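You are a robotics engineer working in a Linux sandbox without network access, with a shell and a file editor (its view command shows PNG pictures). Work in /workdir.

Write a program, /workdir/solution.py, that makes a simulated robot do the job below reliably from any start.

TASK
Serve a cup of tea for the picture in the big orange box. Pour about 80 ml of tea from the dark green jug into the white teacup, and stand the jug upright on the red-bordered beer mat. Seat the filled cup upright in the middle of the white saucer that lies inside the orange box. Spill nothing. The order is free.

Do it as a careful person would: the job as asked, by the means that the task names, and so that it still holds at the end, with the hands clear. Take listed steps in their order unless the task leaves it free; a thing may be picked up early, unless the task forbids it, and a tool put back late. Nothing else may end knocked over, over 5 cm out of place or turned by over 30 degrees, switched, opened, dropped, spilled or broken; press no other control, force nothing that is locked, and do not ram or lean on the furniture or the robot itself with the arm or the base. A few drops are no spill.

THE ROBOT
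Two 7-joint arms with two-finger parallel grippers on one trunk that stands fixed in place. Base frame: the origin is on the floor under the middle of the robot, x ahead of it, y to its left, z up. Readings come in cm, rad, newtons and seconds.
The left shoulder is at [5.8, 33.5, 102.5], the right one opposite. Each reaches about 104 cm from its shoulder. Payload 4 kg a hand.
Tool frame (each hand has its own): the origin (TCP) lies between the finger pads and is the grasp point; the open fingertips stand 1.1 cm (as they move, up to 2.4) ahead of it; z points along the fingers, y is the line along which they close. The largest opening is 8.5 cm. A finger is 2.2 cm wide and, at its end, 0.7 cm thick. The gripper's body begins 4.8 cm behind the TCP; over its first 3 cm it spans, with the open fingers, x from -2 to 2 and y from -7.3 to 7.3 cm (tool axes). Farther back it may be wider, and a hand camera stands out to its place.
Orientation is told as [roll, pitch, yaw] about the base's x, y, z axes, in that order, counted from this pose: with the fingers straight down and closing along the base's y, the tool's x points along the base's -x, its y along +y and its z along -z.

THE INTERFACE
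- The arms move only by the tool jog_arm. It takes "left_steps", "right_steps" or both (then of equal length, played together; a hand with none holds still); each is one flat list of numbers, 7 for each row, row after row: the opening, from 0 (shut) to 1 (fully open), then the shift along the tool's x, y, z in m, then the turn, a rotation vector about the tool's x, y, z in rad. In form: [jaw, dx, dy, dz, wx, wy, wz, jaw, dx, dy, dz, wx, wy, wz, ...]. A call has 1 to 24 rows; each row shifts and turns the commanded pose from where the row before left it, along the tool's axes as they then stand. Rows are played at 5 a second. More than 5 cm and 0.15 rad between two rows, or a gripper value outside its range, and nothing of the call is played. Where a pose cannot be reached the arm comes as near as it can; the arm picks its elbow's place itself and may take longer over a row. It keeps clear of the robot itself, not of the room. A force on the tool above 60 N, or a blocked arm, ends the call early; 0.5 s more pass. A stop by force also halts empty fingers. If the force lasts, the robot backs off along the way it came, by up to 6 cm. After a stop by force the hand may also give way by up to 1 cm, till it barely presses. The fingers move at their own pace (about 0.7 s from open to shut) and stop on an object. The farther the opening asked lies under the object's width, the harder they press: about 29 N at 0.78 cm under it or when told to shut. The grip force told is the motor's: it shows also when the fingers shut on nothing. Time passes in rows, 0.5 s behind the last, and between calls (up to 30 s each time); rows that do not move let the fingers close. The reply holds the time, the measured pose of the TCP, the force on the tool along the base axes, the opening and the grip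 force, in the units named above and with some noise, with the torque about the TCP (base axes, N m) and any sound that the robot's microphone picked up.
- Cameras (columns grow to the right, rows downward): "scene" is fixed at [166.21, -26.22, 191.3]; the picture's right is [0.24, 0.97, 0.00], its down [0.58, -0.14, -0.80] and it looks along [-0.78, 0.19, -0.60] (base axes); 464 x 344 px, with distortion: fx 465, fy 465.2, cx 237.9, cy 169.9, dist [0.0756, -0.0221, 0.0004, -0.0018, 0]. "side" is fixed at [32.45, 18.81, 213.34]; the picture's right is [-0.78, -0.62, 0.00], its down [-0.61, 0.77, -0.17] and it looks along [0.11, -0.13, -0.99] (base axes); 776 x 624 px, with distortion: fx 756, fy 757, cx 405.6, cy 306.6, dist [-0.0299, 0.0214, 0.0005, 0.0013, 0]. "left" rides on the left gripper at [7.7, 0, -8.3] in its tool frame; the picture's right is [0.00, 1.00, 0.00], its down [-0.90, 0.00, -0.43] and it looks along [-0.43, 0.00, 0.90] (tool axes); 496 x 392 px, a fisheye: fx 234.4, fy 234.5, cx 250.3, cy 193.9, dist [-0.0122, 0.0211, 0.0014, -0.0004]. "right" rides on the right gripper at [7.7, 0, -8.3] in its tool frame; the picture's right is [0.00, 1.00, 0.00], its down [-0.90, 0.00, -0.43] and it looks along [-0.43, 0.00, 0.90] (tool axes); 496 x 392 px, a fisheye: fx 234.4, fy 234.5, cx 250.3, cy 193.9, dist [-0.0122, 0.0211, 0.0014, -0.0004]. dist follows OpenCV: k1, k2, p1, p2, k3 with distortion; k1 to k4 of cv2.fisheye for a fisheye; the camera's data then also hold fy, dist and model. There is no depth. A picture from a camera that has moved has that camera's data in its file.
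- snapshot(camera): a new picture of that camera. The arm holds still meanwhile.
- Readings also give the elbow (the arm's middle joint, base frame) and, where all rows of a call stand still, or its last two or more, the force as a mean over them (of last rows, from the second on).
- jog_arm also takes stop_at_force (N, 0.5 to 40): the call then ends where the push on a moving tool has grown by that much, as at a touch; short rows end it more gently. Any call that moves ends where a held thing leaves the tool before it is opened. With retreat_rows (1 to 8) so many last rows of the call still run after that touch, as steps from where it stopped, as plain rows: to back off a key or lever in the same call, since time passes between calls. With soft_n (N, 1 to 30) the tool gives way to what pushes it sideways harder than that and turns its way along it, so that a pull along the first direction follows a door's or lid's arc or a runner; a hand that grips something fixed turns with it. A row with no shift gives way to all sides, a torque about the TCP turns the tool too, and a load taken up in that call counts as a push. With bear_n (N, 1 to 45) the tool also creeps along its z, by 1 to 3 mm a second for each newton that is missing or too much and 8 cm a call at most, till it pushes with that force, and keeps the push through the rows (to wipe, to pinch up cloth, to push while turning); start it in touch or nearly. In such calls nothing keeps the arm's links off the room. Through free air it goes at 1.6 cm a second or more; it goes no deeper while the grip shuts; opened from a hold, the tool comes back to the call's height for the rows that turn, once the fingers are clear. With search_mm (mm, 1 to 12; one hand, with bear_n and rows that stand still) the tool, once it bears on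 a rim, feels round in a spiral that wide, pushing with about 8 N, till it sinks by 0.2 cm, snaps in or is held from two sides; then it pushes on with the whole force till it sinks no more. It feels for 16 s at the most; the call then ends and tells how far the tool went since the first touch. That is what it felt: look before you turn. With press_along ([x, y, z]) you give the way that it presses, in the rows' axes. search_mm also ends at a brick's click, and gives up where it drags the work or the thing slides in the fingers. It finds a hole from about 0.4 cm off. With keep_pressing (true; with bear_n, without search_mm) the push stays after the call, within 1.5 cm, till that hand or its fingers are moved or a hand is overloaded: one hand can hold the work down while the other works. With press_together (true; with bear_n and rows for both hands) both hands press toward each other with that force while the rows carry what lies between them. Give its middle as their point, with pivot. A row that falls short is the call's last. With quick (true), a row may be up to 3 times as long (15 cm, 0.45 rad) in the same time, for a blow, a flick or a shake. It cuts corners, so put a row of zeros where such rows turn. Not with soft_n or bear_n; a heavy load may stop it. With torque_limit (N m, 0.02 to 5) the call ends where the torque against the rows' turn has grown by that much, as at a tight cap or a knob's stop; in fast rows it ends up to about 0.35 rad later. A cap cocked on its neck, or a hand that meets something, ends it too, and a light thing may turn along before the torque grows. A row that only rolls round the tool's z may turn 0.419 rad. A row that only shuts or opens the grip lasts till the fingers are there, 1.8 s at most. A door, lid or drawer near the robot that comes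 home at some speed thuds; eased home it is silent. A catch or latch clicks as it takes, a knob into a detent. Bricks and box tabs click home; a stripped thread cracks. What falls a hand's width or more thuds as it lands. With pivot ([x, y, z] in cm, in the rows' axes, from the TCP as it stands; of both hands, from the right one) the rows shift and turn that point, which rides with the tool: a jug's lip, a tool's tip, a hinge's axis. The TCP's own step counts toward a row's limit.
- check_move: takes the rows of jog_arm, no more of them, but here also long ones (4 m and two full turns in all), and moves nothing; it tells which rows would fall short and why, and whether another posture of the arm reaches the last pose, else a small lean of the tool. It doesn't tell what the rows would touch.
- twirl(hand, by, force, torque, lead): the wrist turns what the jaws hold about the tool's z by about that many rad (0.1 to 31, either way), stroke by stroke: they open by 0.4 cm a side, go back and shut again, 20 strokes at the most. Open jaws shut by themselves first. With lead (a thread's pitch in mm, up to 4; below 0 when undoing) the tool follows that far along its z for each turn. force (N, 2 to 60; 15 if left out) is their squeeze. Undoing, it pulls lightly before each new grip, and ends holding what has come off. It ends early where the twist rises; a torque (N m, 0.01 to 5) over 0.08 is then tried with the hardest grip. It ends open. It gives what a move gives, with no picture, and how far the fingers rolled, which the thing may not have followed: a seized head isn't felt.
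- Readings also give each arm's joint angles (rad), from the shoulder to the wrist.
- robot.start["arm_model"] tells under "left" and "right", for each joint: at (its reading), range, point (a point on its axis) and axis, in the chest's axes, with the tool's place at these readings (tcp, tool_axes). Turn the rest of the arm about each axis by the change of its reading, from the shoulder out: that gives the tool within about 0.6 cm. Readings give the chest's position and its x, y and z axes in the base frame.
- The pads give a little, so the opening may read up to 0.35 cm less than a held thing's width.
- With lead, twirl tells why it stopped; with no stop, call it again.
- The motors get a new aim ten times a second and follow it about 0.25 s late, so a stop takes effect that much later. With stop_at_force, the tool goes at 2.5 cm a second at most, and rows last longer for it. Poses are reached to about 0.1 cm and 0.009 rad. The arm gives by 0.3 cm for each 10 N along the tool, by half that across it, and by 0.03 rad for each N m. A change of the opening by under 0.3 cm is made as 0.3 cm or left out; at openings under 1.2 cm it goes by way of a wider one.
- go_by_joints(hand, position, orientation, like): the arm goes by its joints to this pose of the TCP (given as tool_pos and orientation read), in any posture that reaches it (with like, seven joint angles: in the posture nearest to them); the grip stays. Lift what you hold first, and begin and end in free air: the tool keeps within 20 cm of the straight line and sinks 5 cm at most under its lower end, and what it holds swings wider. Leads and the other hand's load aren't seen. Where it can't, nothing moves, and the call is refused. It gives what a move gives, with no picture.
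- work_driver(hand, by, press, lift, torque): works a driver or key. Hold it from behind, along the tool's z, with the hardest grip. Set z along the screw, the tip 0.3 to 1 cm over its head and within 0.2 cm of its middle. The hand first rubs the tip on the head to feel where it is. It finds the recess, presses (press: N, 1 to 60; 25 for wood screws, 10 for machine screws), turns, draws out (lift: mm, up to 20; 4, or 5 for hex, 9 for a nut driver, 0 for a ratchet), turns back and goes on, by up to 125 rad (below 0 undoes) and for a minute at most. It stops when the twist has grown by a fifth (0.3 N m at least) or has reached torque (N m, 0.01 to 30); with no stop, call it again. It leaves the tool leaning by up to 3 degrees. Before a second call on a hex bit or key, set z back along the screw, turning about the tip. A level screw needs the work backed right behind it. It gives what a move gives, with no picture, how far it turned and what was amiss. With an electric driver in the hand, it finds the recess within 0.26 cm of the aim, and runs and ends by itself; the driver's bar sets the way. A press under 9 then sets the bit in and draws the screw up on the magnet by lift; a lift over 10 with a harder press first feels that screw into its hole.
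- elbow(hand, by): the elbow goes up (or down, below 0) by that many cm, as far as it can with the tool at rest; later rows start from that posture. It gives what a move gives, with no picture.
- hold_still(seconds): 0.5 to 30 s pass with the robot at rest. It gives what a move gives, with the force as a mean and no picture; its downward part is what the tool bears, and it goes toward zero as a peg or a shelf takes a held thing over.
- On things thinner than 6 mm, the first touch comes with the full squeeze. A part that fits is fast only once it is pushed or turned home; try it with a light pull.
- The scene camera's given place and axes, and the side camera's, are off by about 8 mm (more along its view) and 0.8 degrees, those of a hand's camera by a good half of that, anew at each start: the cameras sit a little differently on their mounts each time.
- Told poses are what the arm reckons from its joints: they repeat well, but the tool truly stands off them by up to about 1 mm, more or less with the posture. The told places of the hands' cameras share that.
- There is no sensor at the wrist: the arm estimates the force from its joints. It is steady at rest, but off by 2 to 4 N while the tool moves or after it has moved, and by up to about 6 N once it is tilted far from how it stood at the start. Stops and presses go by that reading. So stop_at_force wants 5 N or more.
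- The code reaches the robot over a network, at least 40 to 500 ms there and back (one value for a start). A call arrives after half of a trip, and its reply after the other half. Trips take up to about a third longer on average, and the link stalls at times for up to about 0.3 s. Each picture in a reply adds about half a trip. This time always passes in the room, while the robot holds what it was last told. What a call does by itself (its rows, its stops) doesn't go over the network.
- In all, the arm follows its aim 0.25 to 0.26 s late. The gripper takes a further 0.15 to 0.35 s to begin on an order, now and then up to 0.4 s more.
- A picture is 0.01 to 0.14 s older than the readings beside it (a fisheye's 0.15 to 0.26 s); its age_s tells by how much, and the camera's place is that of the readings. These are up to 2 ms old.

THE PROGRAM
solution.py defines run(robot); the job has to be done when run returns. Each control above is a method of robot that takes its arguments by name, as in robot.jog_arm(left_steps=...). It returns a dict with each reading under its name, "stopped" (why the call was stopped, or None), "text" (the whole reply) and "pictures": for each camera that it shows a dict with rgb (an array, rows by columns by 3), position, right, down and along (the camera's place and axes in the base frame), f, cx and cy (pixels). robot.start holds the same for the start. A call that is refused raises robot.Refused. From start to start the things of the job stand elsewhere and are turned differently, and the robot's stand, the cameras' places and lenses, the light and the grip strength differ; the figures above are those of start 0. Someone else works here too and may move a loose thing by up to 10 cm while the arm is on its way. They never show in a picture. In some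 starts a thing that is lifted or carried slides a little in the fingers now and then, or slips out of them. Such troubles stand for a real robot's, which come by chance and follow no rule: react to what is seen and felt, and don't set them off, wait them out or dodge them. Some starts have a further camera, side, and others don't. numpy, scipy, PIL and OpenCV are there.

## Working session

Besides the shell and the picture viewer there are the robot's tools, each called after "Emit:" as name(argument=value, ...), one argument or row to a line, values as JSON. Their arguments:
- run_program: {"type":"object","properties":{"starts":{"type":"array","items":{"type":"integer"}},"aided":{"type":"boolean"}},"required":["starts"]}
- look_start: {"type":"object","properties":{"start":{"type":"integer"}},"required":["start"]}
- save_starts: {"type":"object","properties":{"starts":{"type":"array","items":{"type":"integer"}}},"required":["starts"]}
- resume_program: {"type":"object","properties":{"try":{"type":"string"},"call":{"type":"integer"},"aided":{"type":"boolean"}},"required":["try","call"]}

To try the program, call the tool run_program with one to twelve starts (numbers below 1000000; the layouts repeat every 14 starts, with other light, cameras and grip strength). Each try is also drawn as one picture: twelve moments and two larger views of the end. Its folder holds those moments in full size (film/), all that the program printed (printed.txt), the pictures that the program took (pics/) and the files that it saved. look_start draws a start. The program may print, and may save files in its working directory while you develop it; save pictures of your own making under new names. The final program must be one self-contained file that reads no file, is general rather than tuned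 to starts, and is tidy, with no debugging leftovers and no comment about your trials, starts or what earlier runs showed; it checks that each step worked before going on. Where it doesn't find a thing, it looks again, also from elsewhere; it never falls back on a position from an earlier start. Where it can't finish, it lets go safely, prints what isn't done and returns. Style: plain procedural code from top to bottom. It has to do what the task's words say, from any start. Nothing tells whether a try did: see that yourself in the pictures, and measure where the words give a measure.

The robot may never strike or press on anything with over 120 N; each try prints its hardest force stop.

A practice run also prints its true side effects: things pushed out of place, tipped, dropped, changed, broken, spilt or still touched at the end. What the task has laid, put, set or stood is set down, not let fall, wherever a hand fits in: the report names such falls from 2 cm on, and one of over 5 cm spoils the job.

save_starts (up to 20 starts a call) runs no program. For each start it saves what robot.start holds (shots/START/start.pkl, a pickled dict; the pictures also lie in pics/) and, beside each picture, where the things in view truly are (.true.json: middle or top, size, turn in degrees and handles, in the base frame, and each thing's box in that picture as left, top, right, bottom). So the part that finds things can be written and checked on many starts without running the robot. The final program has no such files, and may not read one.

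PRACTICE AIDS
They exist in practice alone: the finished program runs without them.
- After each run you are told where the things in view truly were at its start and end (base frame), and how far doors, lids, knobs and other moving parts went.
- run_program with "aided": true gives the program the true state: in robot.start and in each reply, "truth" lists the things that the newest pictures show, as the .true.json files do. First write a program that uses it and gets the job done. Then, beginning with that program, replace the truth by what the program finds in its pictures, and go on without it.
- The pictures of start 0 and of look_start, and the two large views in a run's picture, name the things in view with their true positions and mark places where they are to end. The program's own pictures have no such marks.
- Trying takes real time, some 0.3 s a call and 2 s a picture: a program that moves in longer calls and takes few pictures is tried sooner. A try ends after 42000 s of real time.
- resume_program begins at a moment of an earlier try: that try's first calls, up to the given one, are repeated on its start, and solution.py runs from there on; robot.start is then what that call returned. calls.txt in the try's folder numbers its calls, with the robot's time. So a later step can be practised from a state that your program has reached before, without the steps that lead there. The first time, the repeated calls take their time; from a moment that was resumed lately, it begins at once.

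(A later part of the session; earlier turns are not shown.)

```bash
cd /workdir && cat src/a_head.py src/b_arm.py src/c_plan.py
```

```text
"""Pour 80 ml of tea, stand the jug on the beer mat and seat the cup on the saucer in the box.

Lengths are in cm and angles in rad, in the robot's base frame. A pose is a 4 x 4 matrix.
A thing's own frame has its origin under the middle of its foot and its x axis toward its handle.
"""
import itertools

import cv2
import numpy as np
from scipy.sparse.csgraph import dijkstra
from scipy.spatial.transform import Rotation

WANTED_ML, ENOUGH_ML, AFTERFLOW_ML = 80.0, 73.0, 4.0
ON_MAT, ON_SAUCER = 1.3, 0.7  # how far off the middle the jug and the cup may seem to stand

# The counter and the box. The box's frame: origin on the counter under the middle of the
# opening that faces the robot, x into the box, y to the left. The box narrows to the back.
COUNTER_Z = 94.0
BOX_DEPTH, BOX_HALF, BOX_BACK_HALF, BOX_WALL = 43.3, 28.4, 20.0, 1.2
BOX_UNDERSIDE, BOX_FLOOR, BOX_TOP = 5.0, 6.4, 44.9

# The things. Profiles give the radius at heights over the foot.
CUP_HEIGHT, CUP_RADIUS = 6.2, 4.05
ML_PER_CM, EMPTY_LEVEL = 40.0, 0.47
JUG_HEIGHT, JUG_RADIUS = 8.6, 3.65
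JUG_LIP = np.array([-3.8, 0.0, 8.55])
MAT_SIDE, MAT_HEIGHT = 9.4, 0.2
SAUCER_RADIUS, SAUCER_HEIGHT, SAUCER_WELL = 7.4, 2.4, 0.8

HANDS = ("left", "right")
FINGERS_DOWN = np.diag([-1.0, 1.0, -1.0, 1.0])
CARRY_HEIGHT = 1.5
CHANCE = np.random.default_rng(0)


class Trouble(Exception):
    """A step did not work; the job goes on from a new look if it can."""


# ---------------------------------------------------------------- poses

def other(hand):
    return HANDS[1 - HANDS.index(hand)]


def shift(x=0.0, y=0.0, z=0.0):
    x, y, z = np.broadcast_arrays(x, y, z)
    pose = np.tile(np.eye(4), x.shape + (1, 1))
    pose[..., 0, 3], pose[..., 1, 3], pose[..., 2, 3] = x, y, z
    return pose


def spin(axis, angle):
    """Turn about the x, y or z axis (0, 1 or 2)."""
    pose = np.tile(np.eye(4), np.shape(angle) + (1, 1))
    i, j = (axis + 1) % 3, (axis + 2) % 3
    pose[..., i, i] = pose[..., j, j] = np.cos(angle)
    pose[..., j, i], pose[..., i, j] = np.sin(angle), -np.sin(angle)
    return pose


def upright(x, y, z, yaw):
    return shift(x, y, z) @ spin(2, yaw)


def small_motion(six):
    """Pose from a shift and a rotation vector."""
    six = np.asarray(six, float)
    pose = shift(*np.moveaxis(six[..., :3], -1, 0))
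    pose[..., :3, :3] = Rotation.from_rotvec(six[..., 3:]).as_matrix()
    return pose


def apply(pose, points):
    return points @ np.swapaxes(pose[..., :3, :3], -1, -2) + pose[..., None, :3, 3]


def rotation_vector(turn):
    axis = np.stack([turn[..., 2, 1] - turn[..., 1, 2], turn[..., 0, 2] - turn[..., 2, 0],
                     turn[..., 1, 0] - turn[..., 0, 1]], -1) / 2
    sine = np.linalg.norm(axis, axis=-1, keepdims=True)
    cosine = (turn[..., 0, 0] + turn[..., 1, 1] + turn[..., 2, 2] - 1)[..., None] / 2
    return axis * np.arctan2(sine, cosine) / np.maximum(sine, 1e-12)


def yaw_of(pose):
    return np.arctan2(pose[..., 1, 0], pose[..., 0, 0])


def tilt_of(pose):
    return np.arccos(np.clip(pose[..., 2, 2], -1, 1))


def wrap(angle):
    return (angle + np.pi) % (2 * np.pi) - np.pi


def apart(a, b):
    """Level distance between two poses."""
    return np.linalg.norm(a[..., :2, 3] - b[..., :2, 3], axis=-1)


def leaning_hand(heading, lean):
    """Tool axes with the fingers leaning from straight down toward heading, the camera on top."""
    return spin(2, heading) @ spin(1, -lean) @ spin(2, np.pi) @ FINGERS_DOWN


def between(a, b, step=1.5, turn=0.06):
    """Poses on the straight way from a (left out) to b."""
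    vector = Rotation.from_matrix(a[:3, :3].T @ b[:3, :3]).as_rotvec()
    way = b[:3, 3] - a[:3, 3]
    count = int(max(1, np.ceil(np.linalg.norm(way) / step), np.ceil(np.linalg.norm(vector) / turn)))
    return np.array([shift(*way * k) @ a @ small_motion([0, 0, 0, *vector * k])
                     for k in np.arange(1, count + 1) / count])


# ---------------------------------------------------------------- the arms and the room

# Balls (x, y, z, radius) that cover the hand in its tool frame, and the things in theirs.
HAND_BALLS = np.array(
    [(0, 0, -7.3, 2.6), (0, 0, -10.5, 4.2), (0, 0, -15, 4.4), (0, 0, -20, 4.4), (0, 0, -25.5, 4.6),
     (8.3, 0, -9.6, 2.5), (5.6, 2.6, -16, 3.2), (5.6, -2.6, -16, 3.2)]
    + [(0, side * y, z, r) for side in (1, -1)
       for y, z, r in ((4.6, 0.3, 1.3), (4.9, -1.7, 1.4), (5.5, -3.8, 1.9), (5.2, -6.8, 2.4))])
BALLS = {
    "jug": np.array([(0, 0, 2.6, 3.9), (0, 0, 5.0, 3.6), (0, 0, 7.2, 3.4), (-3.0, 0, 8.2, 1.0), (4.8, 0, 6.5, 2.0)]),
    "cup": np.array([(0, 0, 1.6, 4.3), (0, 0, 4.6, 4.4), (5.5, 0, 3.6, 2.1)]),
}
# Balls along the arm: from which joint to which, how far between them, radius.
ARM_BALLS = np.array([(1, 3, 0.0, 6.8), (1, 3, 0.2, 6.8), (1, 3, 0.4, 6.8), (1, 3, 0.6, 7.2), (1, 3, 0.8, 7.9),
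                      (1, 3, 1.0, 7.9), (3, 5, 0.25, 6.0), (3, 5, 0.5, 5.2), (3, 5, 0.75, 5.2), (3, 5, 1.0, 5.8)])
# The trunk's post and head, in the chest's frame.
TRUNK_BALLS = np.array([(-8, 0, z, 5.0) for z in range(-10, 42, 8)] + [(-7, y, 46, 8.0) for y in (-4, 4)])


def placed(balls, pose):
    return np.c_[apply(pose, balls[:, :3]), balls[:, 3]]


def read_arm(start, hand):
    model = start["arm_model"][hand]
    chest = shift(*start["chest position"])
    chest[:3, :3] = np.transpose(start["chest axes"])
    points = apply(chest, np.array(model["point"]))
    axes = np.array(model["axis"]) @ chest[:3, :3].T
    axes /= np.linalg.norm(axes, axis=1, keepdims=True)
    twists = np.zeros((7, 4, 4))
    for twist, axis, point in zip(twists, axes, points):
        twist[:3, :3] = np.cross(np.eye(3), axis)
        twist[:3, 3] = np.cross(point, axis)
    tool = shift(*model["tcp"])
    tool[:3, :3] = Rotation.from_matrix(np.transpose(model["tool_axes"])).as_matrix()
    low, high = np.transpose(model["range"])
    low[3] = 0.2  # a straight elbow is no place to work from
    return {"at": np.array(model["at"]), "low": low, "high": high, "points": points, "axes": axes,
            "twists": twists, "tool": chest @ tool, "trunk": placed(TRUNK_BALLS, chest)}


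def forward(arm, joints):
    """Tool poses, and the joints' points and axes, for rows of joint angles."""
    frame = np.tile(np.eye(4), (len(joints), 1, 1))
    points, axes = np.empty((2, len(joints), 7, 3))
    for i, twist in enumerate(arm["twists"]):
        points[:, i] = frame[:, :3, :3] @ arm["points"][i] + frame[:, :3, 3]
        axes[:, i] = frame[:, :3, :3] @ arm["axes"][i]
        angle = (joints[:, i] - arm["at"][i])[:, None, None]
        frame = frame @ (np.eye(4) + np.sin(angle) * twist + (1 - np.cos(angle)) * (twist @ twist))
    return frame @ arm["tool"], points, axes


def joint_step(arm, joints, goal, damping=1e-4):
    """The least change of the joints toward the goal poses, which is how the arm itself moves."""
    tool, points, axes = forward(arm, joints)
    error = np.c_[(goal[..., :3, 3] - tool[:, :3, 3]) / 100,
                  rotation_vector(goal[..., :3, :3] @ np.swapaxes(tool[:, :3, :3], 1, 2))]
    rates = np.concatenate([np.cross(axes, tool[:, None, :3, 3] - points) / 100, axes], 2)
    normal = np.swapaxes(rates, 1, 2) @ rates + damping * np.eye(6)
    return (rates @ np.linalg.solve(normal, error[..., None]))[..., 0]


def miss(tool, goal):
    turn = rotation_vector(goal[..., :3, :3] @ np.swapaxes(tool[..., :3, :3], -1, -2))
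    return np.linalg.norm(goal[..., :3, 3] - tool[..., :3, 3], axis=-1) + 20 * np.linalg.norm(turn, axis=-1)


def postures(arm, goals, now, tries=12):
    """Postures that reach the goal poses: the goals' numbers and the joint angles."""
    which = np.repeat(np.arange(len(goals)), tries)
    offset = goals[which, :2, 3] - arm["points"][1, :2]
    scatter = np.resize([1, 1, 2.5], (len(which), 1)) * [0.4, 0.3, 0.7, 0.2, 0.8, 0.4, 1.2]
    joints = CHANCE.normal([0, 0.3, 0, 1.4, 0, 1.2, 0], scatter)
    joints[:, 0] += np.arctan2(offset[:, 1], offset[:, 0]) * np.sign(arm["axes"][0, 2])
    joints[::tries] = now
    for damping in [1e-2] * 14 + [1e-4] * 10:
        joints = joints + np.clip(joint_step(arm, joints, goals[which], damping), -0.5, 0.5)
        joints = np.clip(wrap(joints), arm["low"] + 0.08, arm["high"] - 0.08)
    good = miss(forward(arm, joints)[0], goals[which]) < 0.1
    return which[good], joints[good]


def link_centres(points):
    first, last = ARM_BALLS[:, 0].astype(int), ARM_BALLS[:, 1].astype(int)
    return points[:, first] + (points[:, last] - points[:, first]) * ARM_BALLS[:, 2, None]


def gap_to_balls(balls, centres):
    square = (centres ** 2).sum(-1)[..., None] - 2 * centres @ balls[:, :3].T + (balls[:, :3] ** 2).sum(-1)
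    return (np.sqrt(np.maximum(square, 0)) - balls[:, 3]).min(-1)


def gap_to_box(box, centres, walls_only=False):
    x, y, z = np.moveaxis(apply(np.linalg.inv(box), centres), -1, 0)
    y = np.abs(y) + np.clip(x / BOX_DEPTH, 0, 1) * (BOX_HALF - BOX_BACK_HALF)
    z = BOX_TOP / 2 if walls_only else z
    outside = np.hypot(np.maximum(y - BOX_HALF, 0), np.maximum(z - BOX_TOP, 0))
    inside = np.minimum(BOX_HALF - BOX_WALL - y, np.minimum(BOX_TOP - BOX_WALL - z, z - BOX_FLOOR + 1.5))
    return np.hypot(np.maximum(np.maximum(outside, inside), 0), np.maximum(np.maximum(-x, x - BOX_DEPTH), 0))


def line_of_sight(world, eyes, points):
    """How far the lines from the eyes to the points keep off the box."""
    line = eyes[..., None, :] + (points - eyes)[..., None, :] * np.linspace(0, 1, 30)[:, None]
    return gap_to_box(world["box"], line).min(-1)


def gap_to_thing(name, pose, centres):
    radius, height, handle = {"jug": (JUG_RADIUS + 0.2, JUG_HEIGHT, 6.7), "cup": (CUP_RADIUS, CUP_HEIGHT, 7.4),
                              "saucer": (SAUCER_RADIUS, SAUCER_HEIGHT, 1.0)}[name]
    x, y, z = np.moveaxis(apply(np.linalg.inv(pose), centres), -1, 0)
    level = np.minimum(np.hypot(x, y) - radius, np.hypot(x - np.clip(x, 0, handle - 0.5), y) - 0.5)
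    return np.hypot(np.maximum(level, 0), np.maximum(z - height, 0))


def rest_of_robot(world, hand):
    """Balls that cover the trunk, and the other arm if its posture is given."""
    trunk = world["arms"][hand]["trunk"]
    if other(hand) not in world["joints"]:
        return trunk
    tool, points, _ = forward(world["arms"][other(hand)], world["joints"][other(hand)][None])
    return np.r_[trunk, np.c_[link_centres(points)[0], ARM_BALLS[:, 3]], placed(HAND_BALLS, tool[0])]


def hand_room(world, tool, touching=None, held=None):
    """Spare room (good above 0) round the hand, and round the thing `touching` if it is held at those poses."""
    centres, radii = apply(tool, HAND_BALLS[:, :3]), HAND_BALLS[:, 3]
    room = np.minimum(gap_to_box(world["box"], centres) - radii - 2.0, 4 * (centres[..., 2] - radii - COUNTER_Z - 0.6))
    others = [name for name in ("jug", "cup", "saucer") if name != touching and name in world]
    for name in others:
        room = np.minimum(room, 4 * (gap_to_thing(name, world[name], centres) - radii - 0.7))
    room = room.min(-1)
    if held is not None:
        centres, radii = apply(held, BALLS[touching][:, :3]), BALLS[touching][:, 3]
        room = np.minimum(room, 3 * (gap_to_box(world["box"], centres, True) - radii - 1.5).min(-1))
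        for name in set(others) - {"saucer"}:
            gap = (gap_to_thing(name, world[name], centres) - radii).min(-1)
            gap += np.maximum(1 - apart(held, world[touching]) / 3, 0)  # it may be drawn out from a tight spot
            room = np.minimum(room, np.where(tilt_of(held) > 0.1, 20 * gap, 5 * (gap - 0.8)))
    return room


def arm_room(world, hand, joints):
    """Spare room (good above 0) round the arm's links and in its joints' ranges; also the tool poses."""
    arm = world["arms"][hand]
    tool, points, _ = forward(arm, joints)
    links, radii = link_centres(points)[:, 1:], ARM_BALLS[1:, 3]
    room = np.minimum(gap_to_box(world["box"], links) - 2.5, links[..., 2] - COUNTER_Z - 4)
    for name in ("jug", "cup"):
        if name in world:
            room = np.minimum(room, gap_to_thing(name, world[name], links[:, 5:]).min(1, keepdims=True) - 2)
    loaded = np.r_[HAND_BALLS, [(0, 0, 0, 5.0)]]
    fingers = apply(tool, loaded[:, :3])
    robot = rest_of_robot(world, hand)
    room = (np.minimum(room, gap_to_balls(robot, links) - 4) - radii).min(1)
    room = np.minimum(room, (gap_to_balls(robot, fingers) - loaded[:, 3] - 3).min(1))
    for own in (points[:, 0], points[:, 1], (points[:, 1] + points[:, 2]) / 2, points[:, 2]):
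        room = np.minimum(room, (np.linalg.norm(fingers - own[:, None], axis=2) - loaded[:, 3] - 8).min(1))
    return np.minimum(room, 20 * (np.minimum(joints - arm["low"], arm["high"] - joints).min(1) - 0.04)), tool


# ---------------------------------------------------------------- planning
# A station of a carried thing is (x, y, z, yaw, tip): where its foot would stand if it were not
# tipped, and how far it is tipped about the jug's lip. Plans are a dict of arrays, a row for each.

STAND_OFF = 10.0
CLEAR_HEIGHT = 11.0
PLENTY = 4.0
# The lip while pouring: at each tip, how far it is short of the cup's middle and over its rim.
POUR_TIP = np.radians([0, 15, 30, 50, 70, 86])
POUR_SHORT = [5.6, 3.6, 2.0, 1.6, 1.5, 1.5]
POUR_OVER = [3.85, 4.3, 4.0, 2.9, 2.2, 2.0]
ML_PER_RAD = 230.0
# The cup's way from beside the box into it, in the box's frame.
ROUND_THE_EDGE = np.array([(1.0, 11), (-7.8, 4), (-7.8, -5), (-1.0, -14)]) + [0, BOX_HALF]
SERVE_HEIGHT = BOX_FLOOR + SAUCER_HEIGHT + CARRY_HEIGHT


def station_of(pose):
    return np.array([*pose[:3, 3], yaw_of(pose), 0.0])


def pose_at(station):
    x, y, z, yaw, tip = np.moveaxis(station, -1, 0)
    return upright(x, y, z, yaw) @ shift(*JUG_LIP) @ spin(1, -tip) @ shift(*-JUG_LIP)


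def stations(x, y, z, yaw, tip=0.0):
    return np.stack(np.broadcast_arrays(x, y, z, yaw, tip), -1)


def pour_station(cup, yaw, tip):
    back = np.interp(tip, POUR_TIP, POUR_SHORT) - JUG_LIP[0]
    height = cup[2, 3] + CUP_HEIGHT + np.interp(tip, POUR_TIP, POUR_OVER) - JUG_LIP[2]
    return stations(cup[0, 3] + back * np.cos(yaw), cup[1, 3] + back * np.sin(yaw), height, yaw, tip)


def grasps(name, use):
    """Tool poses in the thing's frame, and what each costs. The fingers keep off handle and spout."""
    if name == "cup":
        choices = [(heading, lean, 3.9, 0.3 + 0.008 * lean, abs(lean - 50) / 50)
                   for lean, ahead, behind in ((15, 60, 135), (32, 60, 150), (44, 60, 165), (58, 60, 999))
                   for heading in range(-180, 180, 15) if abs(heading) <= ahead or abs(heading) >= behind]
    else:
        choices = [(180 + off, lean, height, 0.0, abs(off) / 40 + abs(lean - 33) / 20)
                   for lean, height in ((27, 5.4), (33, 5.6), (38, 5.9)) for off in (-24, -12, 0, 12, 24)]
        if use != "pour":
            choices += [(180 + off, 12, 5.4, 0.0, 0.5) for off in (-30, 0, 30)]
            choices += [(off, lean, 5.6 - lean / 80, min(lean / 50, 0.6), 0.8) for lean in (10, 30, 50, 65) for off in range(-45, 46, 15)]
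< truncated lines 328-436 >
...d["tool"][hand] @ np.linalg.inv(grasp))
    return {"grasp": grasp[None], "cost": np.zeros(1), "joints": world["joints"][hand][None],
            "room": np.full(1, PLENTY), "way": here[None, None]}


def plan_pour(world, hand, plans):
    """Go on to the cup, tip the jug over it as far as may be needed, and right it again."""
    plans, yaw = with_turns(plans)
    plans = best_of(carry_low(world, hand, "jug", plans, pour_station(world["cup"], yaw, 0.0)), 400)
    plans["righted"] = plans["joints"]
    plans = carry_on(world, hand, "jug", plans, pour_station(world["cup"], plans["way"][:, -1, 3, None], POUR_TIP[1:]))
    plans["joints"], plans["way"] = plans.pop("righted"), plans["way"][:, :1 - len(POUR_TIP)]
    return plans


def plan_release(world, hand, name, plans, z):
    """Go on down to that height, let go and back off."""
    down = plans["way"][:, -1:].copy()
    down[..., 2] = z
    plans = carry_on(world, hand, name, plans, down)
    return follow(world, hand, plans, backing_off(pose_at(plans["way"][:, -1]) @ plans["grasp"]), name)


def plan_put(world, hand, name, plans, place, turned=None):
    """Go on to a place (x, y, z) on the counter and stand the thing there, turned any way unless a yaw is given."""
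    plans, yaw = with_turns(plans)
    if turned is not None:
        near = np.abs(wrap(yaw - turned)) < 0.2
        plans, yaw = rows_of(plans, near), (yaw + wrap(turned - yaw))[near]
    plans = carry_low(world, hand, name, plans, stations(place[0], place[1], place[2] + CARRY_HEIGHT, yaw))
    return plan_release(world, hand, name, plans, place[2])


def plan_seat(world, hand, plans, seat, corners=()):
    """Go on by these corners to the seat, turning the cup on each leg as needed, and let go there."""
    for corner in [*corners, seat[:2]]:
        plans, yaw = with_turns(best_of(plans, 100), 0.3, 2)
        plans["cost"] = plans["cost"] + np.abs(yaw - plans["way"][:, -1, 3]) / 3
        plans = carry_on(world, hand, "cup", plans, stations(*corner, COUNTER_Z + SERVE_HEIGHT, yaw)[:, None])
    return plan_release(world, hand, "cup", plans, seat[2])


def levelled(arm, paths, grasp, places=None):
    """The postures near these paths in which the held thing stands upright, at those places if any are given."""
    joints, grasp = paths.reshape(-1, 7), grasp.repeat(paths.shape[1], 0)
    for _ in range(2 if places is None else 6):
        thing = forward(arm, joints)[0] @ np.linalg.inv(grasp)
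        goal = upright(*(thing[:, :3, 3] if places is None else places.reshape(-1, 3)).T, yaw_of(thing)) @ grasp
        joints = joints + np.clip(joint_step(arm, joints, goal, 3e-3), -0.4, 0.4)
    return joints.reshape(paths.shape)


def path_room(world, hand, paths, grasp):
    """Spare room along paths of the joints on which the cup is carried upright."""
    joints = (paths[:, :-1, None] + np.diff(paths, axis=1)[:, :, None] * [[1 / 3], [2 / 3], [1]]).reshape(-1, 7)
    room, tool = arm_room(world, hand, joints)
    cup = tool @ np.linalg.inv(grasp).repeat(len(joints) // len(paths), 0)
    room = np.minimum(room, hand_room(world, tool, "cup", cup))
    room = np.minimum(room, np.minimum(5 - 25 * tilt_of(cup), cup[:, 2, 3] - COUNTER_Z - SERVE_HEIGHT + 2))
    places = cup[:, :3, 3].reshape(len(paths), -1, 3)
    strides = np.linalg.norm(np.diff(places, axis=1, prepend=places[:, :1]), axis=2)
    return np.minimum(room.reshape(len(paths), -1), 14 - 2 * strides)


def plan_detour(world, hand, plans, seat, side):
    """Go on to the seat by the joints, past the robot's own body. Straight paths are bent till one has room."""
    if not len(plans["room"]):
        return plans
    arm, count = world["arms"][hand], 400
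    kinds, kind = np.unique(plans["grasp"], axis=0, return_inverse=True)
    over = stations(*seat[:2], COUNTER_Z + SERVE_HEIGHT, CHANCE.uniform(-np.pi, np.pi, 600))
    which, joints = postures(arm, pose_at(over) @ kinds[np.arange(600) % len(kinds)], world["joints"][hand], 4)
    ends = {"grasp": kinds[which % len(kinds)], "kind": which % len(kinds), "joints": joints, "over": joints,
            "way": over[which, None], "room": np.full(len(which), PLENTY)}
    ends = plan_release(world, hand, "cup", ends, seat[2])
    first, last = np.nonzero(kind.reshape(-1, 1) == ends["kind"])
    length = np.linalg.norm(plans["joints"][first] - ends["over"][last], axis=1)
    pairs = np.argsort(length * CHANCE.uniform(1, 2, len(length)))[:count]
    plans, ends = rows_of(plans, first[pairs]), rows_of(ends, last[pairs])
    if not len(pairs):
        return plans
    part = np.linspace(0, 1, 11)[:, None]
    plans.update(path=plans["joints"][:, None] + (ends["over"] - plans["joints"])[:, None] * part,
                 way=np.concatenate([plans["way"], ends["way"]], 1), room=np.minimum(plans["room"], ends["room"]),
                 cost=plans["cost"] + 3, rating=np.full(len(pairs), -np.inf), least=np.zeros(len(pairs)))
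    here, edge = plans["way"][0, -3, :3], apply(world["box"], np.array([[-9.0, side * BOX_HALF, SERVE_HEIGHT]]))[0]
    there = ends["way"][0, 0, :3]
    bulge = edge - (here + there) / 2 + CHANCE.uniform(0, 30, (len(pairs), 1, 1)) * [0, 0, 1]
    places = here + (there - here) * part + 4 * part * (1 - part) * bulge
    plans["path"][:, 1:-1] = levelled(arm, plans["path"], plans["grasp"], places)[:, 1:-1]
    for turn in range(64):
        size = (len(plans["room"]), 1, 1)
        window = np.exp(-((part - CHANCE.uniform(0, 1, size)) / CHANCE.uniform(0.1, 0.5, size)) ** 2)
        trial = plans["path"] + window * CHANCE.normal(size=size[:2] + (7,)) * CHANCE.uniform(0.02, 0.3, size)
        trial[:, 1:-1] = levelled(arm, 0.8 * trial[:, 1:-1] + 0.1 * (trial[:, :-2] + trial[:, 2:]), plans["grasp"])
        trial[:, ::10] = plans["path"][:, ::10]
        room = path_room(world, hand, trial, plans["grasp"])
        rating = np.minimum(room - 2, 0).sum(1) + room.min(1) - np.square(np.diff(trial, axis=1)).sum((1, 2))
        better = rating > plans["rating"]
        for key, value in (("path", trial), ("rating", rating), ("least", room.min(1))):
            plans[key][better] = value[better]
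        if turn % 8 == 7:
            plans = rows_of(plans, np.resize(np.argsort(-plans["rating"])[:max(count >> 2 + turn // 8, 4)], 160))
    plans["room"] = np.minimum(plans["room"], plans["least"])
    return rows_of(plans, plans["room"] > world["margin"])


def plan_serve(world, hand, plans, seat):
    """Go on round the box's front edge, low if there is room for that, and seat the cup."""
    if not len(plans["room"]):
        return plans
    here = plans["way"][0, -1]
    x, y, z = apply(np.linalg.inv(world["box"]), here[None, :3])[0]
    corners = apply(world["box"], np.c_[ROUND_THE_EDGE * [1, np.sign(y)], np.zeros(4)])[:, :2]
    if x > 0 and abs(y) > BOX_HALF and z < SERVE_HEIGHT:
        turned, yaw = with_turns(best_of(plans, 60), 0.3, 9)
        turned = carry_low(world, hand, "cup", turned, stations(*corners[0], here[2], yaw))
        served = plan_seat(world, hand, turned, seat, corners)
    else:
        ahead = (ROUND_THE_EDGE[:, 1] < abs(y) - 1) & (x < 0)
        served = plan_seat(world, hand, plans, seat, [here[:2], *corners[ahead]])
    if len(served["room"]):
        return served
    raised = plans["way"][:, -1:].copy()
    raised[..., 2] = max(here[2], COUNTER_Z + SERVE_HEIGHT)
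    return plan_detour(world, hand, carry_on(world, hand, "cup", plans, raised), seat, np.sign(y))


def goal_of(world, job):
    """Where (x, y, z) the foot of the job's thing is to stand."""
    if job["onto"] is None:
        return job["place"]
    return world[job["onto"]][:3, 3] + [0, 0, MAT_HEIGHT if job["onto"] == "mat" else SAUCER_WELL]


def plan_job(world, hand, job, plans):
    """Go on from the lifted thing to the end of the job."""
    if job["use"] == "serve":
        return plan_serve(world, hand, plans, goal_of(world, job))
    plans = best_of(plans, 60)
    if job["use"] == "pour":
        plans = best_of(plan_pour(world, hand, plans), 40)
    return plan_put(world, hand, job["thing"], plans, goal_of(world, job), job.get("yaw"))


def choose(plans):
    """The best of the plans, or None."""
    return rows_of(plans, np.argmax(merit(plans))) if len(plans["room"]) else None


def wants_tea(world):
    return world["ml"] < ENOUGH_ML and world["tipped"] < POUR_TIP[-1]


def next_goal(world):
    """What is to be done next, or None."""
    if wants_tea(world):
        return {"thing": "jug", "use": "pour", "onto": "mat"}
    if apart(world["jug"], world["mat"]) > ON_MAT:
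        return {"thing": "jug", "use": "move", "onto": "mat"}
    if apart(world["cup"], world["saucer"]) > ON_SAUCER:
        return {"thing": "cup", "use": "serve", "onto": "saucer"}
    return None


def parking(world, hand):
    """A folded posture that is swung away from the counter, the trunk and the other arm."""
    joints = np.array([(turn, -0.2, 0.0, 1.55, 0.0, 1.75, 0.0) for turn in np.linspace(-2.8, 2.8, 57)])
    room, tool = arm_room(dict(world, joints={}), hand, joints)
    behind = -apply(np.linalg.inv(world["box"]), tool[:, :3, 3])[:, 0]
    outward = tool[:, 1, 3] * np.sign(world["arms"][hand]["points"][0, 1])
    return joints[np.argmax(behind + 0.8 * outward - 100 * (np.minimum(room, hand_room(world, tool)) < 2))]


def left_to(world, hand):
    """The world as it will be once the other arm is parked."""
    return dict(world, joints={hand: world["joints"][hand], other(hand): parking(world, other(hand))})


def with_hand(world, job):
    """The job with the hand that does it best and that hand's plan, or None."""
    found = []
    for hand in HANDS:
        free = left_to(world, hand)
        plan = choose(plan_job(free, hand, job, plan_pick(free, hand, job["thing"], job["use"])))
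        found += [dict(job, hand=hand, plan=plan)] if plan else []
    return max(found, key=lambda option: merit(option["plan"]), default=None)


def direct_job(world):
    """A job that meets the next goal. If the hand that pours cannot reach the mat, it puts the jug back."""
    goal = next_goal(world)
    job = with_hand(world, goal)
    if job is None and goal["use"] == "pour":
        return with_hand(world, dict(goal, onto=None, place=world["jug"][:3, 3]))
    return job


def rearrangements(world):
    """Jobs that stand the cup or the jug on a free spot near by, the nearest spots first."""
    side = np.sign((np.linalg.inv(world["box"]) @ world["jug"])[1, 3])
    spots = world["box"] @ shift(*(np.array(list(itertools.product((4, 12, 20), range(40, 73, 8)))) * [1, side]).T)
    free = {hand: left_to(world, hand) for hand in HANDS}
    picks = {(name, hand): best_of(plan_pick(free[hand], hand, name, "move"), 30) for name in BALLS for hand in HANDS}
    options = [(apart(spot, world[name]) + 8 * (name == "jug"), name, spot) for name, beside in (("cup", "jug"), ("jug", "cup"))
               for spot in spots if min(apart(spot, world[beside]) - 3, apart(spot, world["mat"])) > 11]
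    for _, name, spot in sorted(options, key=lambda option: option[0]):
        job = {"thing": name, "use": "move", "onto": None, "place": spot[:3, 3]}
        for hand in HANDS:
            plans = plan_put(free[hand], hand, name, picks[name, hand], job["place"])
            for _ in range(1 if name == "cup" else 4):
                plan = choose(plans)
                if plan:
                    yield dict(job, hand=hand, plan=plan, yaw=plan["way"][-1, 3])
                    plans = rows_of(plans, np.abs(wrap(plans["way"][:, -1, 3] - plan["way"][-1, 3])) > 0.8)


def next_job(world):
    """The job to do now: straight for the next goal, else one that makes that possible with room to spare."""
    for margin in (0.6, 0.0):
        job = direct_job(dict(world, margin=margin))
        if job:
            return job
        for job in rearrangements(dict(world, margin=margin)):
            if direct_job({**world, "margin": 2 * margin, job["thing"]: pose_at(job["plan"]["way"][-1])}):
                return job
    world["lost"] |= {"jug", "cup"}
    raise Trouble(f"the arms find no way to handle the {next_goal(world)['thing']}")


def plan_vantage(world, hand, target, leans, distance):
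    """Postures from which the hand's camera sees the target past the box, and how good each is."""
    heading, lean = (np.radians(values.ravel()) for values in np.meshgrid(np.arange(0, 360, 20), leans))
    tools = shift(*target) @ leaning_hand(heading, lean) @ shift(z=-distance)
    clear = np.flatnonzero(line_of_sight(world, (tools @ world["seat"][hand])[:, :3, 3], target + [0, 0, 4]) > 4)
    which, joints = postures(world["arms"][hand], tools[clear], world["joints"][hand])
    room, tool = arm_room(world, hand, joints)
    room = np.minimum(room, hand_room(world, tool))
    cost = np.abs(joints - world["joints"][hand]).max(1) / 2 + 4 * np.abs(lean[clear][which] - np.radians(leans[0]))
    return joints[room > 1.5], (np.minimum(room, 5) - cost)[room > 1.5]


def joint_route(world, hand, goal, spare=0.5):
    """Postures through which the empty hand gets to the goal posture in straight lines of its joints."""
    arm, start = world["arms"][hand], world["joints"][hand]

    def room_at(joints):
        room, tool = arm_room(world, hand, joints)
        lowest = (apply(tool, HAND_BALLS[:, :3])[..., 2] - HAND_BALLS[:, 3]).min(1)
        return np.minimum(np.minimum(room, hand_room(world, tool) / 2 - 1.0), lowest - COUNTER_Z - CLEAR_HEIGHT + 1)

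    def is_clear(a, b):
        part = np.linspace(0, 1, int(np.abs(b - a).max() / 0.025) + 2)[:, None]
        joints = a + (b - a) * part
        needed = np.minimum(spare, np.min([room - 0.3 + 5 * np.abs(joints - end).max(1) for end, room in ends], 0))
        return (room_at(joints) >= needed).all()

    ends = [(end, room_at(end[None])[0]) for end in (start, goal)]
    if is_clear(start, goal):
        return [goal]
    for count in (300, 1200):
        nodes = start + (goal - start) * CHANCE.uniform(-0.1, 1.1, (count, 1)).clip(0, 1)
        nodes = np.clip(nodes + CHANCE.normal(size=(count, 7)) * CHANCE.uniform(0.1, 0.9, (count, 1)),
                        arm["low"] + 0.15, arm["high"] - 0.15)
        nodes = np.r_[[start, goal], nodes[room_at(nodes) > spare + 0.5][:count // 3]]
        lengths = np.linalg.norm((nodes[:, None] - nodes) * [1.5, 1.5, 1, 1, 0.7, 0.7, 0.5], axis=2) ** 1.2 + 0.3
        clear = set()
        for _ in range(count * 2):
            before = dijkstra(lengths, indices=1, return_predecessors=True)[1]
            route = [0]
            while route[-1] > 1 or len(route) == 1:
                route.append(before[route[-1]])
            if route[-1] < 0:
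                break
            for a, b in zip(route, route[1:]):
                if (a, b) not in clear and not is_clear(nodes[a], nodes[b]):
                    lengths[a, b] = lengths[b, a] = 0
                    break
                clear.add((a, b))
            else:
                return list(nodes[route[1:]])
    return None
```

```bash
cd /workdir && sed -n 45,160p src/c_plan.py
```

```text
                   for lean, height in ((27, 5.4), (33, 5.6), (38, 5.9)) for off in (-24, -12, 0, 12, 24)]
        if use != "pour":
            choices += [(180 + off, 12, 5.4, 0.0, 0.5) for off in (-30, 0, 30)]
            choices += [(off, lean, 5.6 - lean / 80, min(lean / 50, 0.6), 0.8) for lean in (10, 30, 50, 65) for off in range(-45, 46, 15)]
    heading, lean, height, back, cost = np.transpose(choices)
    return shift(z=height) @ leaning_hand(np.radians(heading), np.radians(lean)) @ shift(z=-back), cost


def rows_of(plans, rows):
    return {key: value[rows] for key, value in plans.items()}


def merit(plans):
    return plans["room"] - plans["cost"]


def best_of(plans, count):
    """The best plans, but no more than a few of those that differ only in the arm's posture."""
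    plans = rows_of(plans, np.argsort(-merit(plans)))
    kind = np.c_[plans["grasp"][:, :3, 2], plans["way"][:, -1]].round(2)
    seen, rank = {}, []
    for key in map(tuple, kind):
        seen[key] = seen.get(key, 0) + 1
        rank.append(seen[key])
    return rows_of(plans, np.argsort(np.array(rank) * 1.0 - merit(plans))[:count])


def follow(world, hand, plans, tools, touching, held=False):
    """Move each plan's arm through its row of tool poses; keep the plans that have room all the way."""
    things = tools @ np.linalg.inv(plans["grasp"])[:, None] if held else None
    plans = dict(plans, room=np.minimum(plans["room"], hand_room(world, tools, touching, things).min(1)),
                 row=np.arange(len(tools)))
    for step in range(tools.shape[1]):
        plans = rows_of(plans, plans["room"] > world["margin"])
        goal, joints = tools[plans["row"], step], plans["joints"]
        for _ in range(2):
            joints = joints + joint_step(world["arms"][hand], joints, goal)
        room, tool = arm_room(world, hand, joints)
        jump = np.abs(joints - plans["joints"]).max(1)
        plans["room"] = np.minimum(np.minimum(plans["room"], room), np.minimum(12 - 20 * jump, 10 - 20 * miss(tool, goal)))
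        plans["joints"] = joints
    del plans["row"]
    return rows_of(plans, plans["room"] > world["margin"])


def spread(way, step=3.0, turn=0.16):
    """Stations in small steps along rows of ways, the first station left out."""
    parts = []
    for k in range(way.shape[1] - 1):
        leg = way[:, k + 1] - way[:, k]
        size = np.maximum(np.linalg.norm(leg[:, :3], axis=1) / step, np.abs(leg[:, 3:]).max(1) / turn)
        count = int(np.ceil(size.max(initial=1)))
        parts.append(way[:, k, None] + leg[:, None] * (np.arange(1, count + 1) / count)[:, None])
    return np.concatenate(parts, 1)


def carry_on(world, hand, name, plans, way):
    """Lengthen each plan by its row of further stations."""
    tools = pose_at(spread(np.concatenate([plans["way"][:, -1:], way], 1))) @ plans["grasp"][:, None]
    return follow(world, hand, dict(plans, way=np.concatenate([plans["way"], way], 1)), tools, name, True)


def carry_low(world, hand, name, plans, goal):
    """Lengthen each plan by a level way to its goal station, round whatever stands between."""
    here = plans["way"][:, -1]
    across = (goal - here)[:, [1, 0]] * [1, -1]
    across /= np.linalg.norm(across, axis=1, keepdims=True) + 1e-6
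    best, via = np.full(len(here), -np.inf), (here + goal) / 2
    for aside in (0, 6, -6, 12, -12, 19, -19):
        rows = np.flatnonzero(best < PLENTY - abs(aside) / 6)
        trial = (here + goal)[rows] / 2 + np.pad(aside * across[rows], ((0, 0), (0, 3)))
        things = pose_at(spread(np.stack([here[rows], trial, goal[rows]], 1), 4.0, 0.4))
        room = hand_room(world, things @ plans["grasp"][rows, None], name, things).min(1)
        off_counter = np.maximum(-apply(np.linalg.inv(world["box"]), trial[:, :3])[:, 0], 0)
        score = np.minimum(room, PLENTY) - abs(aside) / 6 - off_counter / 3 - 100 * (room < world["margin"])
        via[rows[score > best[rows]]] = trial[score > best[rows]]
        best[rows] = np.maximum(best[rows], score)
    length = np.linalg.norm((via - here)[:, :2], axis=1) + np.linalg.norm((goal - via)[:, :2], axis=1)
    plans = dict(plans, cost=plans["cost"] + length / 60 + np.abs(goal - here)[:, 3] / 4)
    return carry_on(world, hand, name, rows_of(plans, best > -50), np.stack([via, goal], 1)[best > -50])


def with_turns(plans, step=0.3, count=12):
    """Each plan once for every yaw that the thing may be turned to, and those yaws."""
    turns = np.arange(-count, count + 1) * step
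    plans = rows_of(plans, np.repeat(np.arange(len(plans["room"])), len(turns)))
    return plans, plans["way"][:, -1, 3] + np.resize(turns, len(plans["room"]))


def backing_off(tools):
    """Rows of poses in which the hand draws back along its fingers, then rises over the height of the things."""
    back = tools[:, None] @ shift(z=-np.linspace(0, STAND_OFF, 5)[1:])
    rise = np.maximum(COUNTER_Z + CLEAR_HEIGHT + 2.5 - back[:, -1:, 2, 3], 0)
    return np.concatenate([back, shift(z=rise * [0.5, 1.0]) @ back[:, -1:]], 1)


def plan_pick(world, hand, name, use):
    """Ways to take the thing and lift it a little; "first" is the posture at the stand-off."""
    choices, cost = grasps(name, use)
    tools = world[name] @ choices
    which, joints = postures(world["arms"][hand], tools, world["joints"][hand])
    plans = {"grasp": choices[which], "cost": cost[which], "joints": joints, "taking": joints,
             "room": np.full(len(which), PLENTY), "way": np.tile(station_of(world[name]), (len(which), 1, 1))}
    plans = follow(world, hand, plans, backing_off(tools[which]), name)
    plans["first"], plans["joints"] = plans["joints"], plans.pop("taking")
    plans["cost"] = plans["cost"] + np.abs(plans["first"] - world["joints"][hand]).max(1) / 8
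    plans = carry_on(world, hand, name, plans, plans["way"] + [0, 0, CARRY_HEIGHT, 0, 0])
    return dict(plans, way=plans["way"][:, 1:])


def plan_from_hand(world, hand, name, grasp):
    """The one plan that begins with the thing as it is held now."""
    here = station_of(world["tool"][hand] @ np.linalg.inv(grasp))
    return {"grasp": grasp[None], "cost": np.zeros(1), "joints": world["joints"][hand][None],
            "room": np.full(1, PLENTY), "way": here[None, None]}
```

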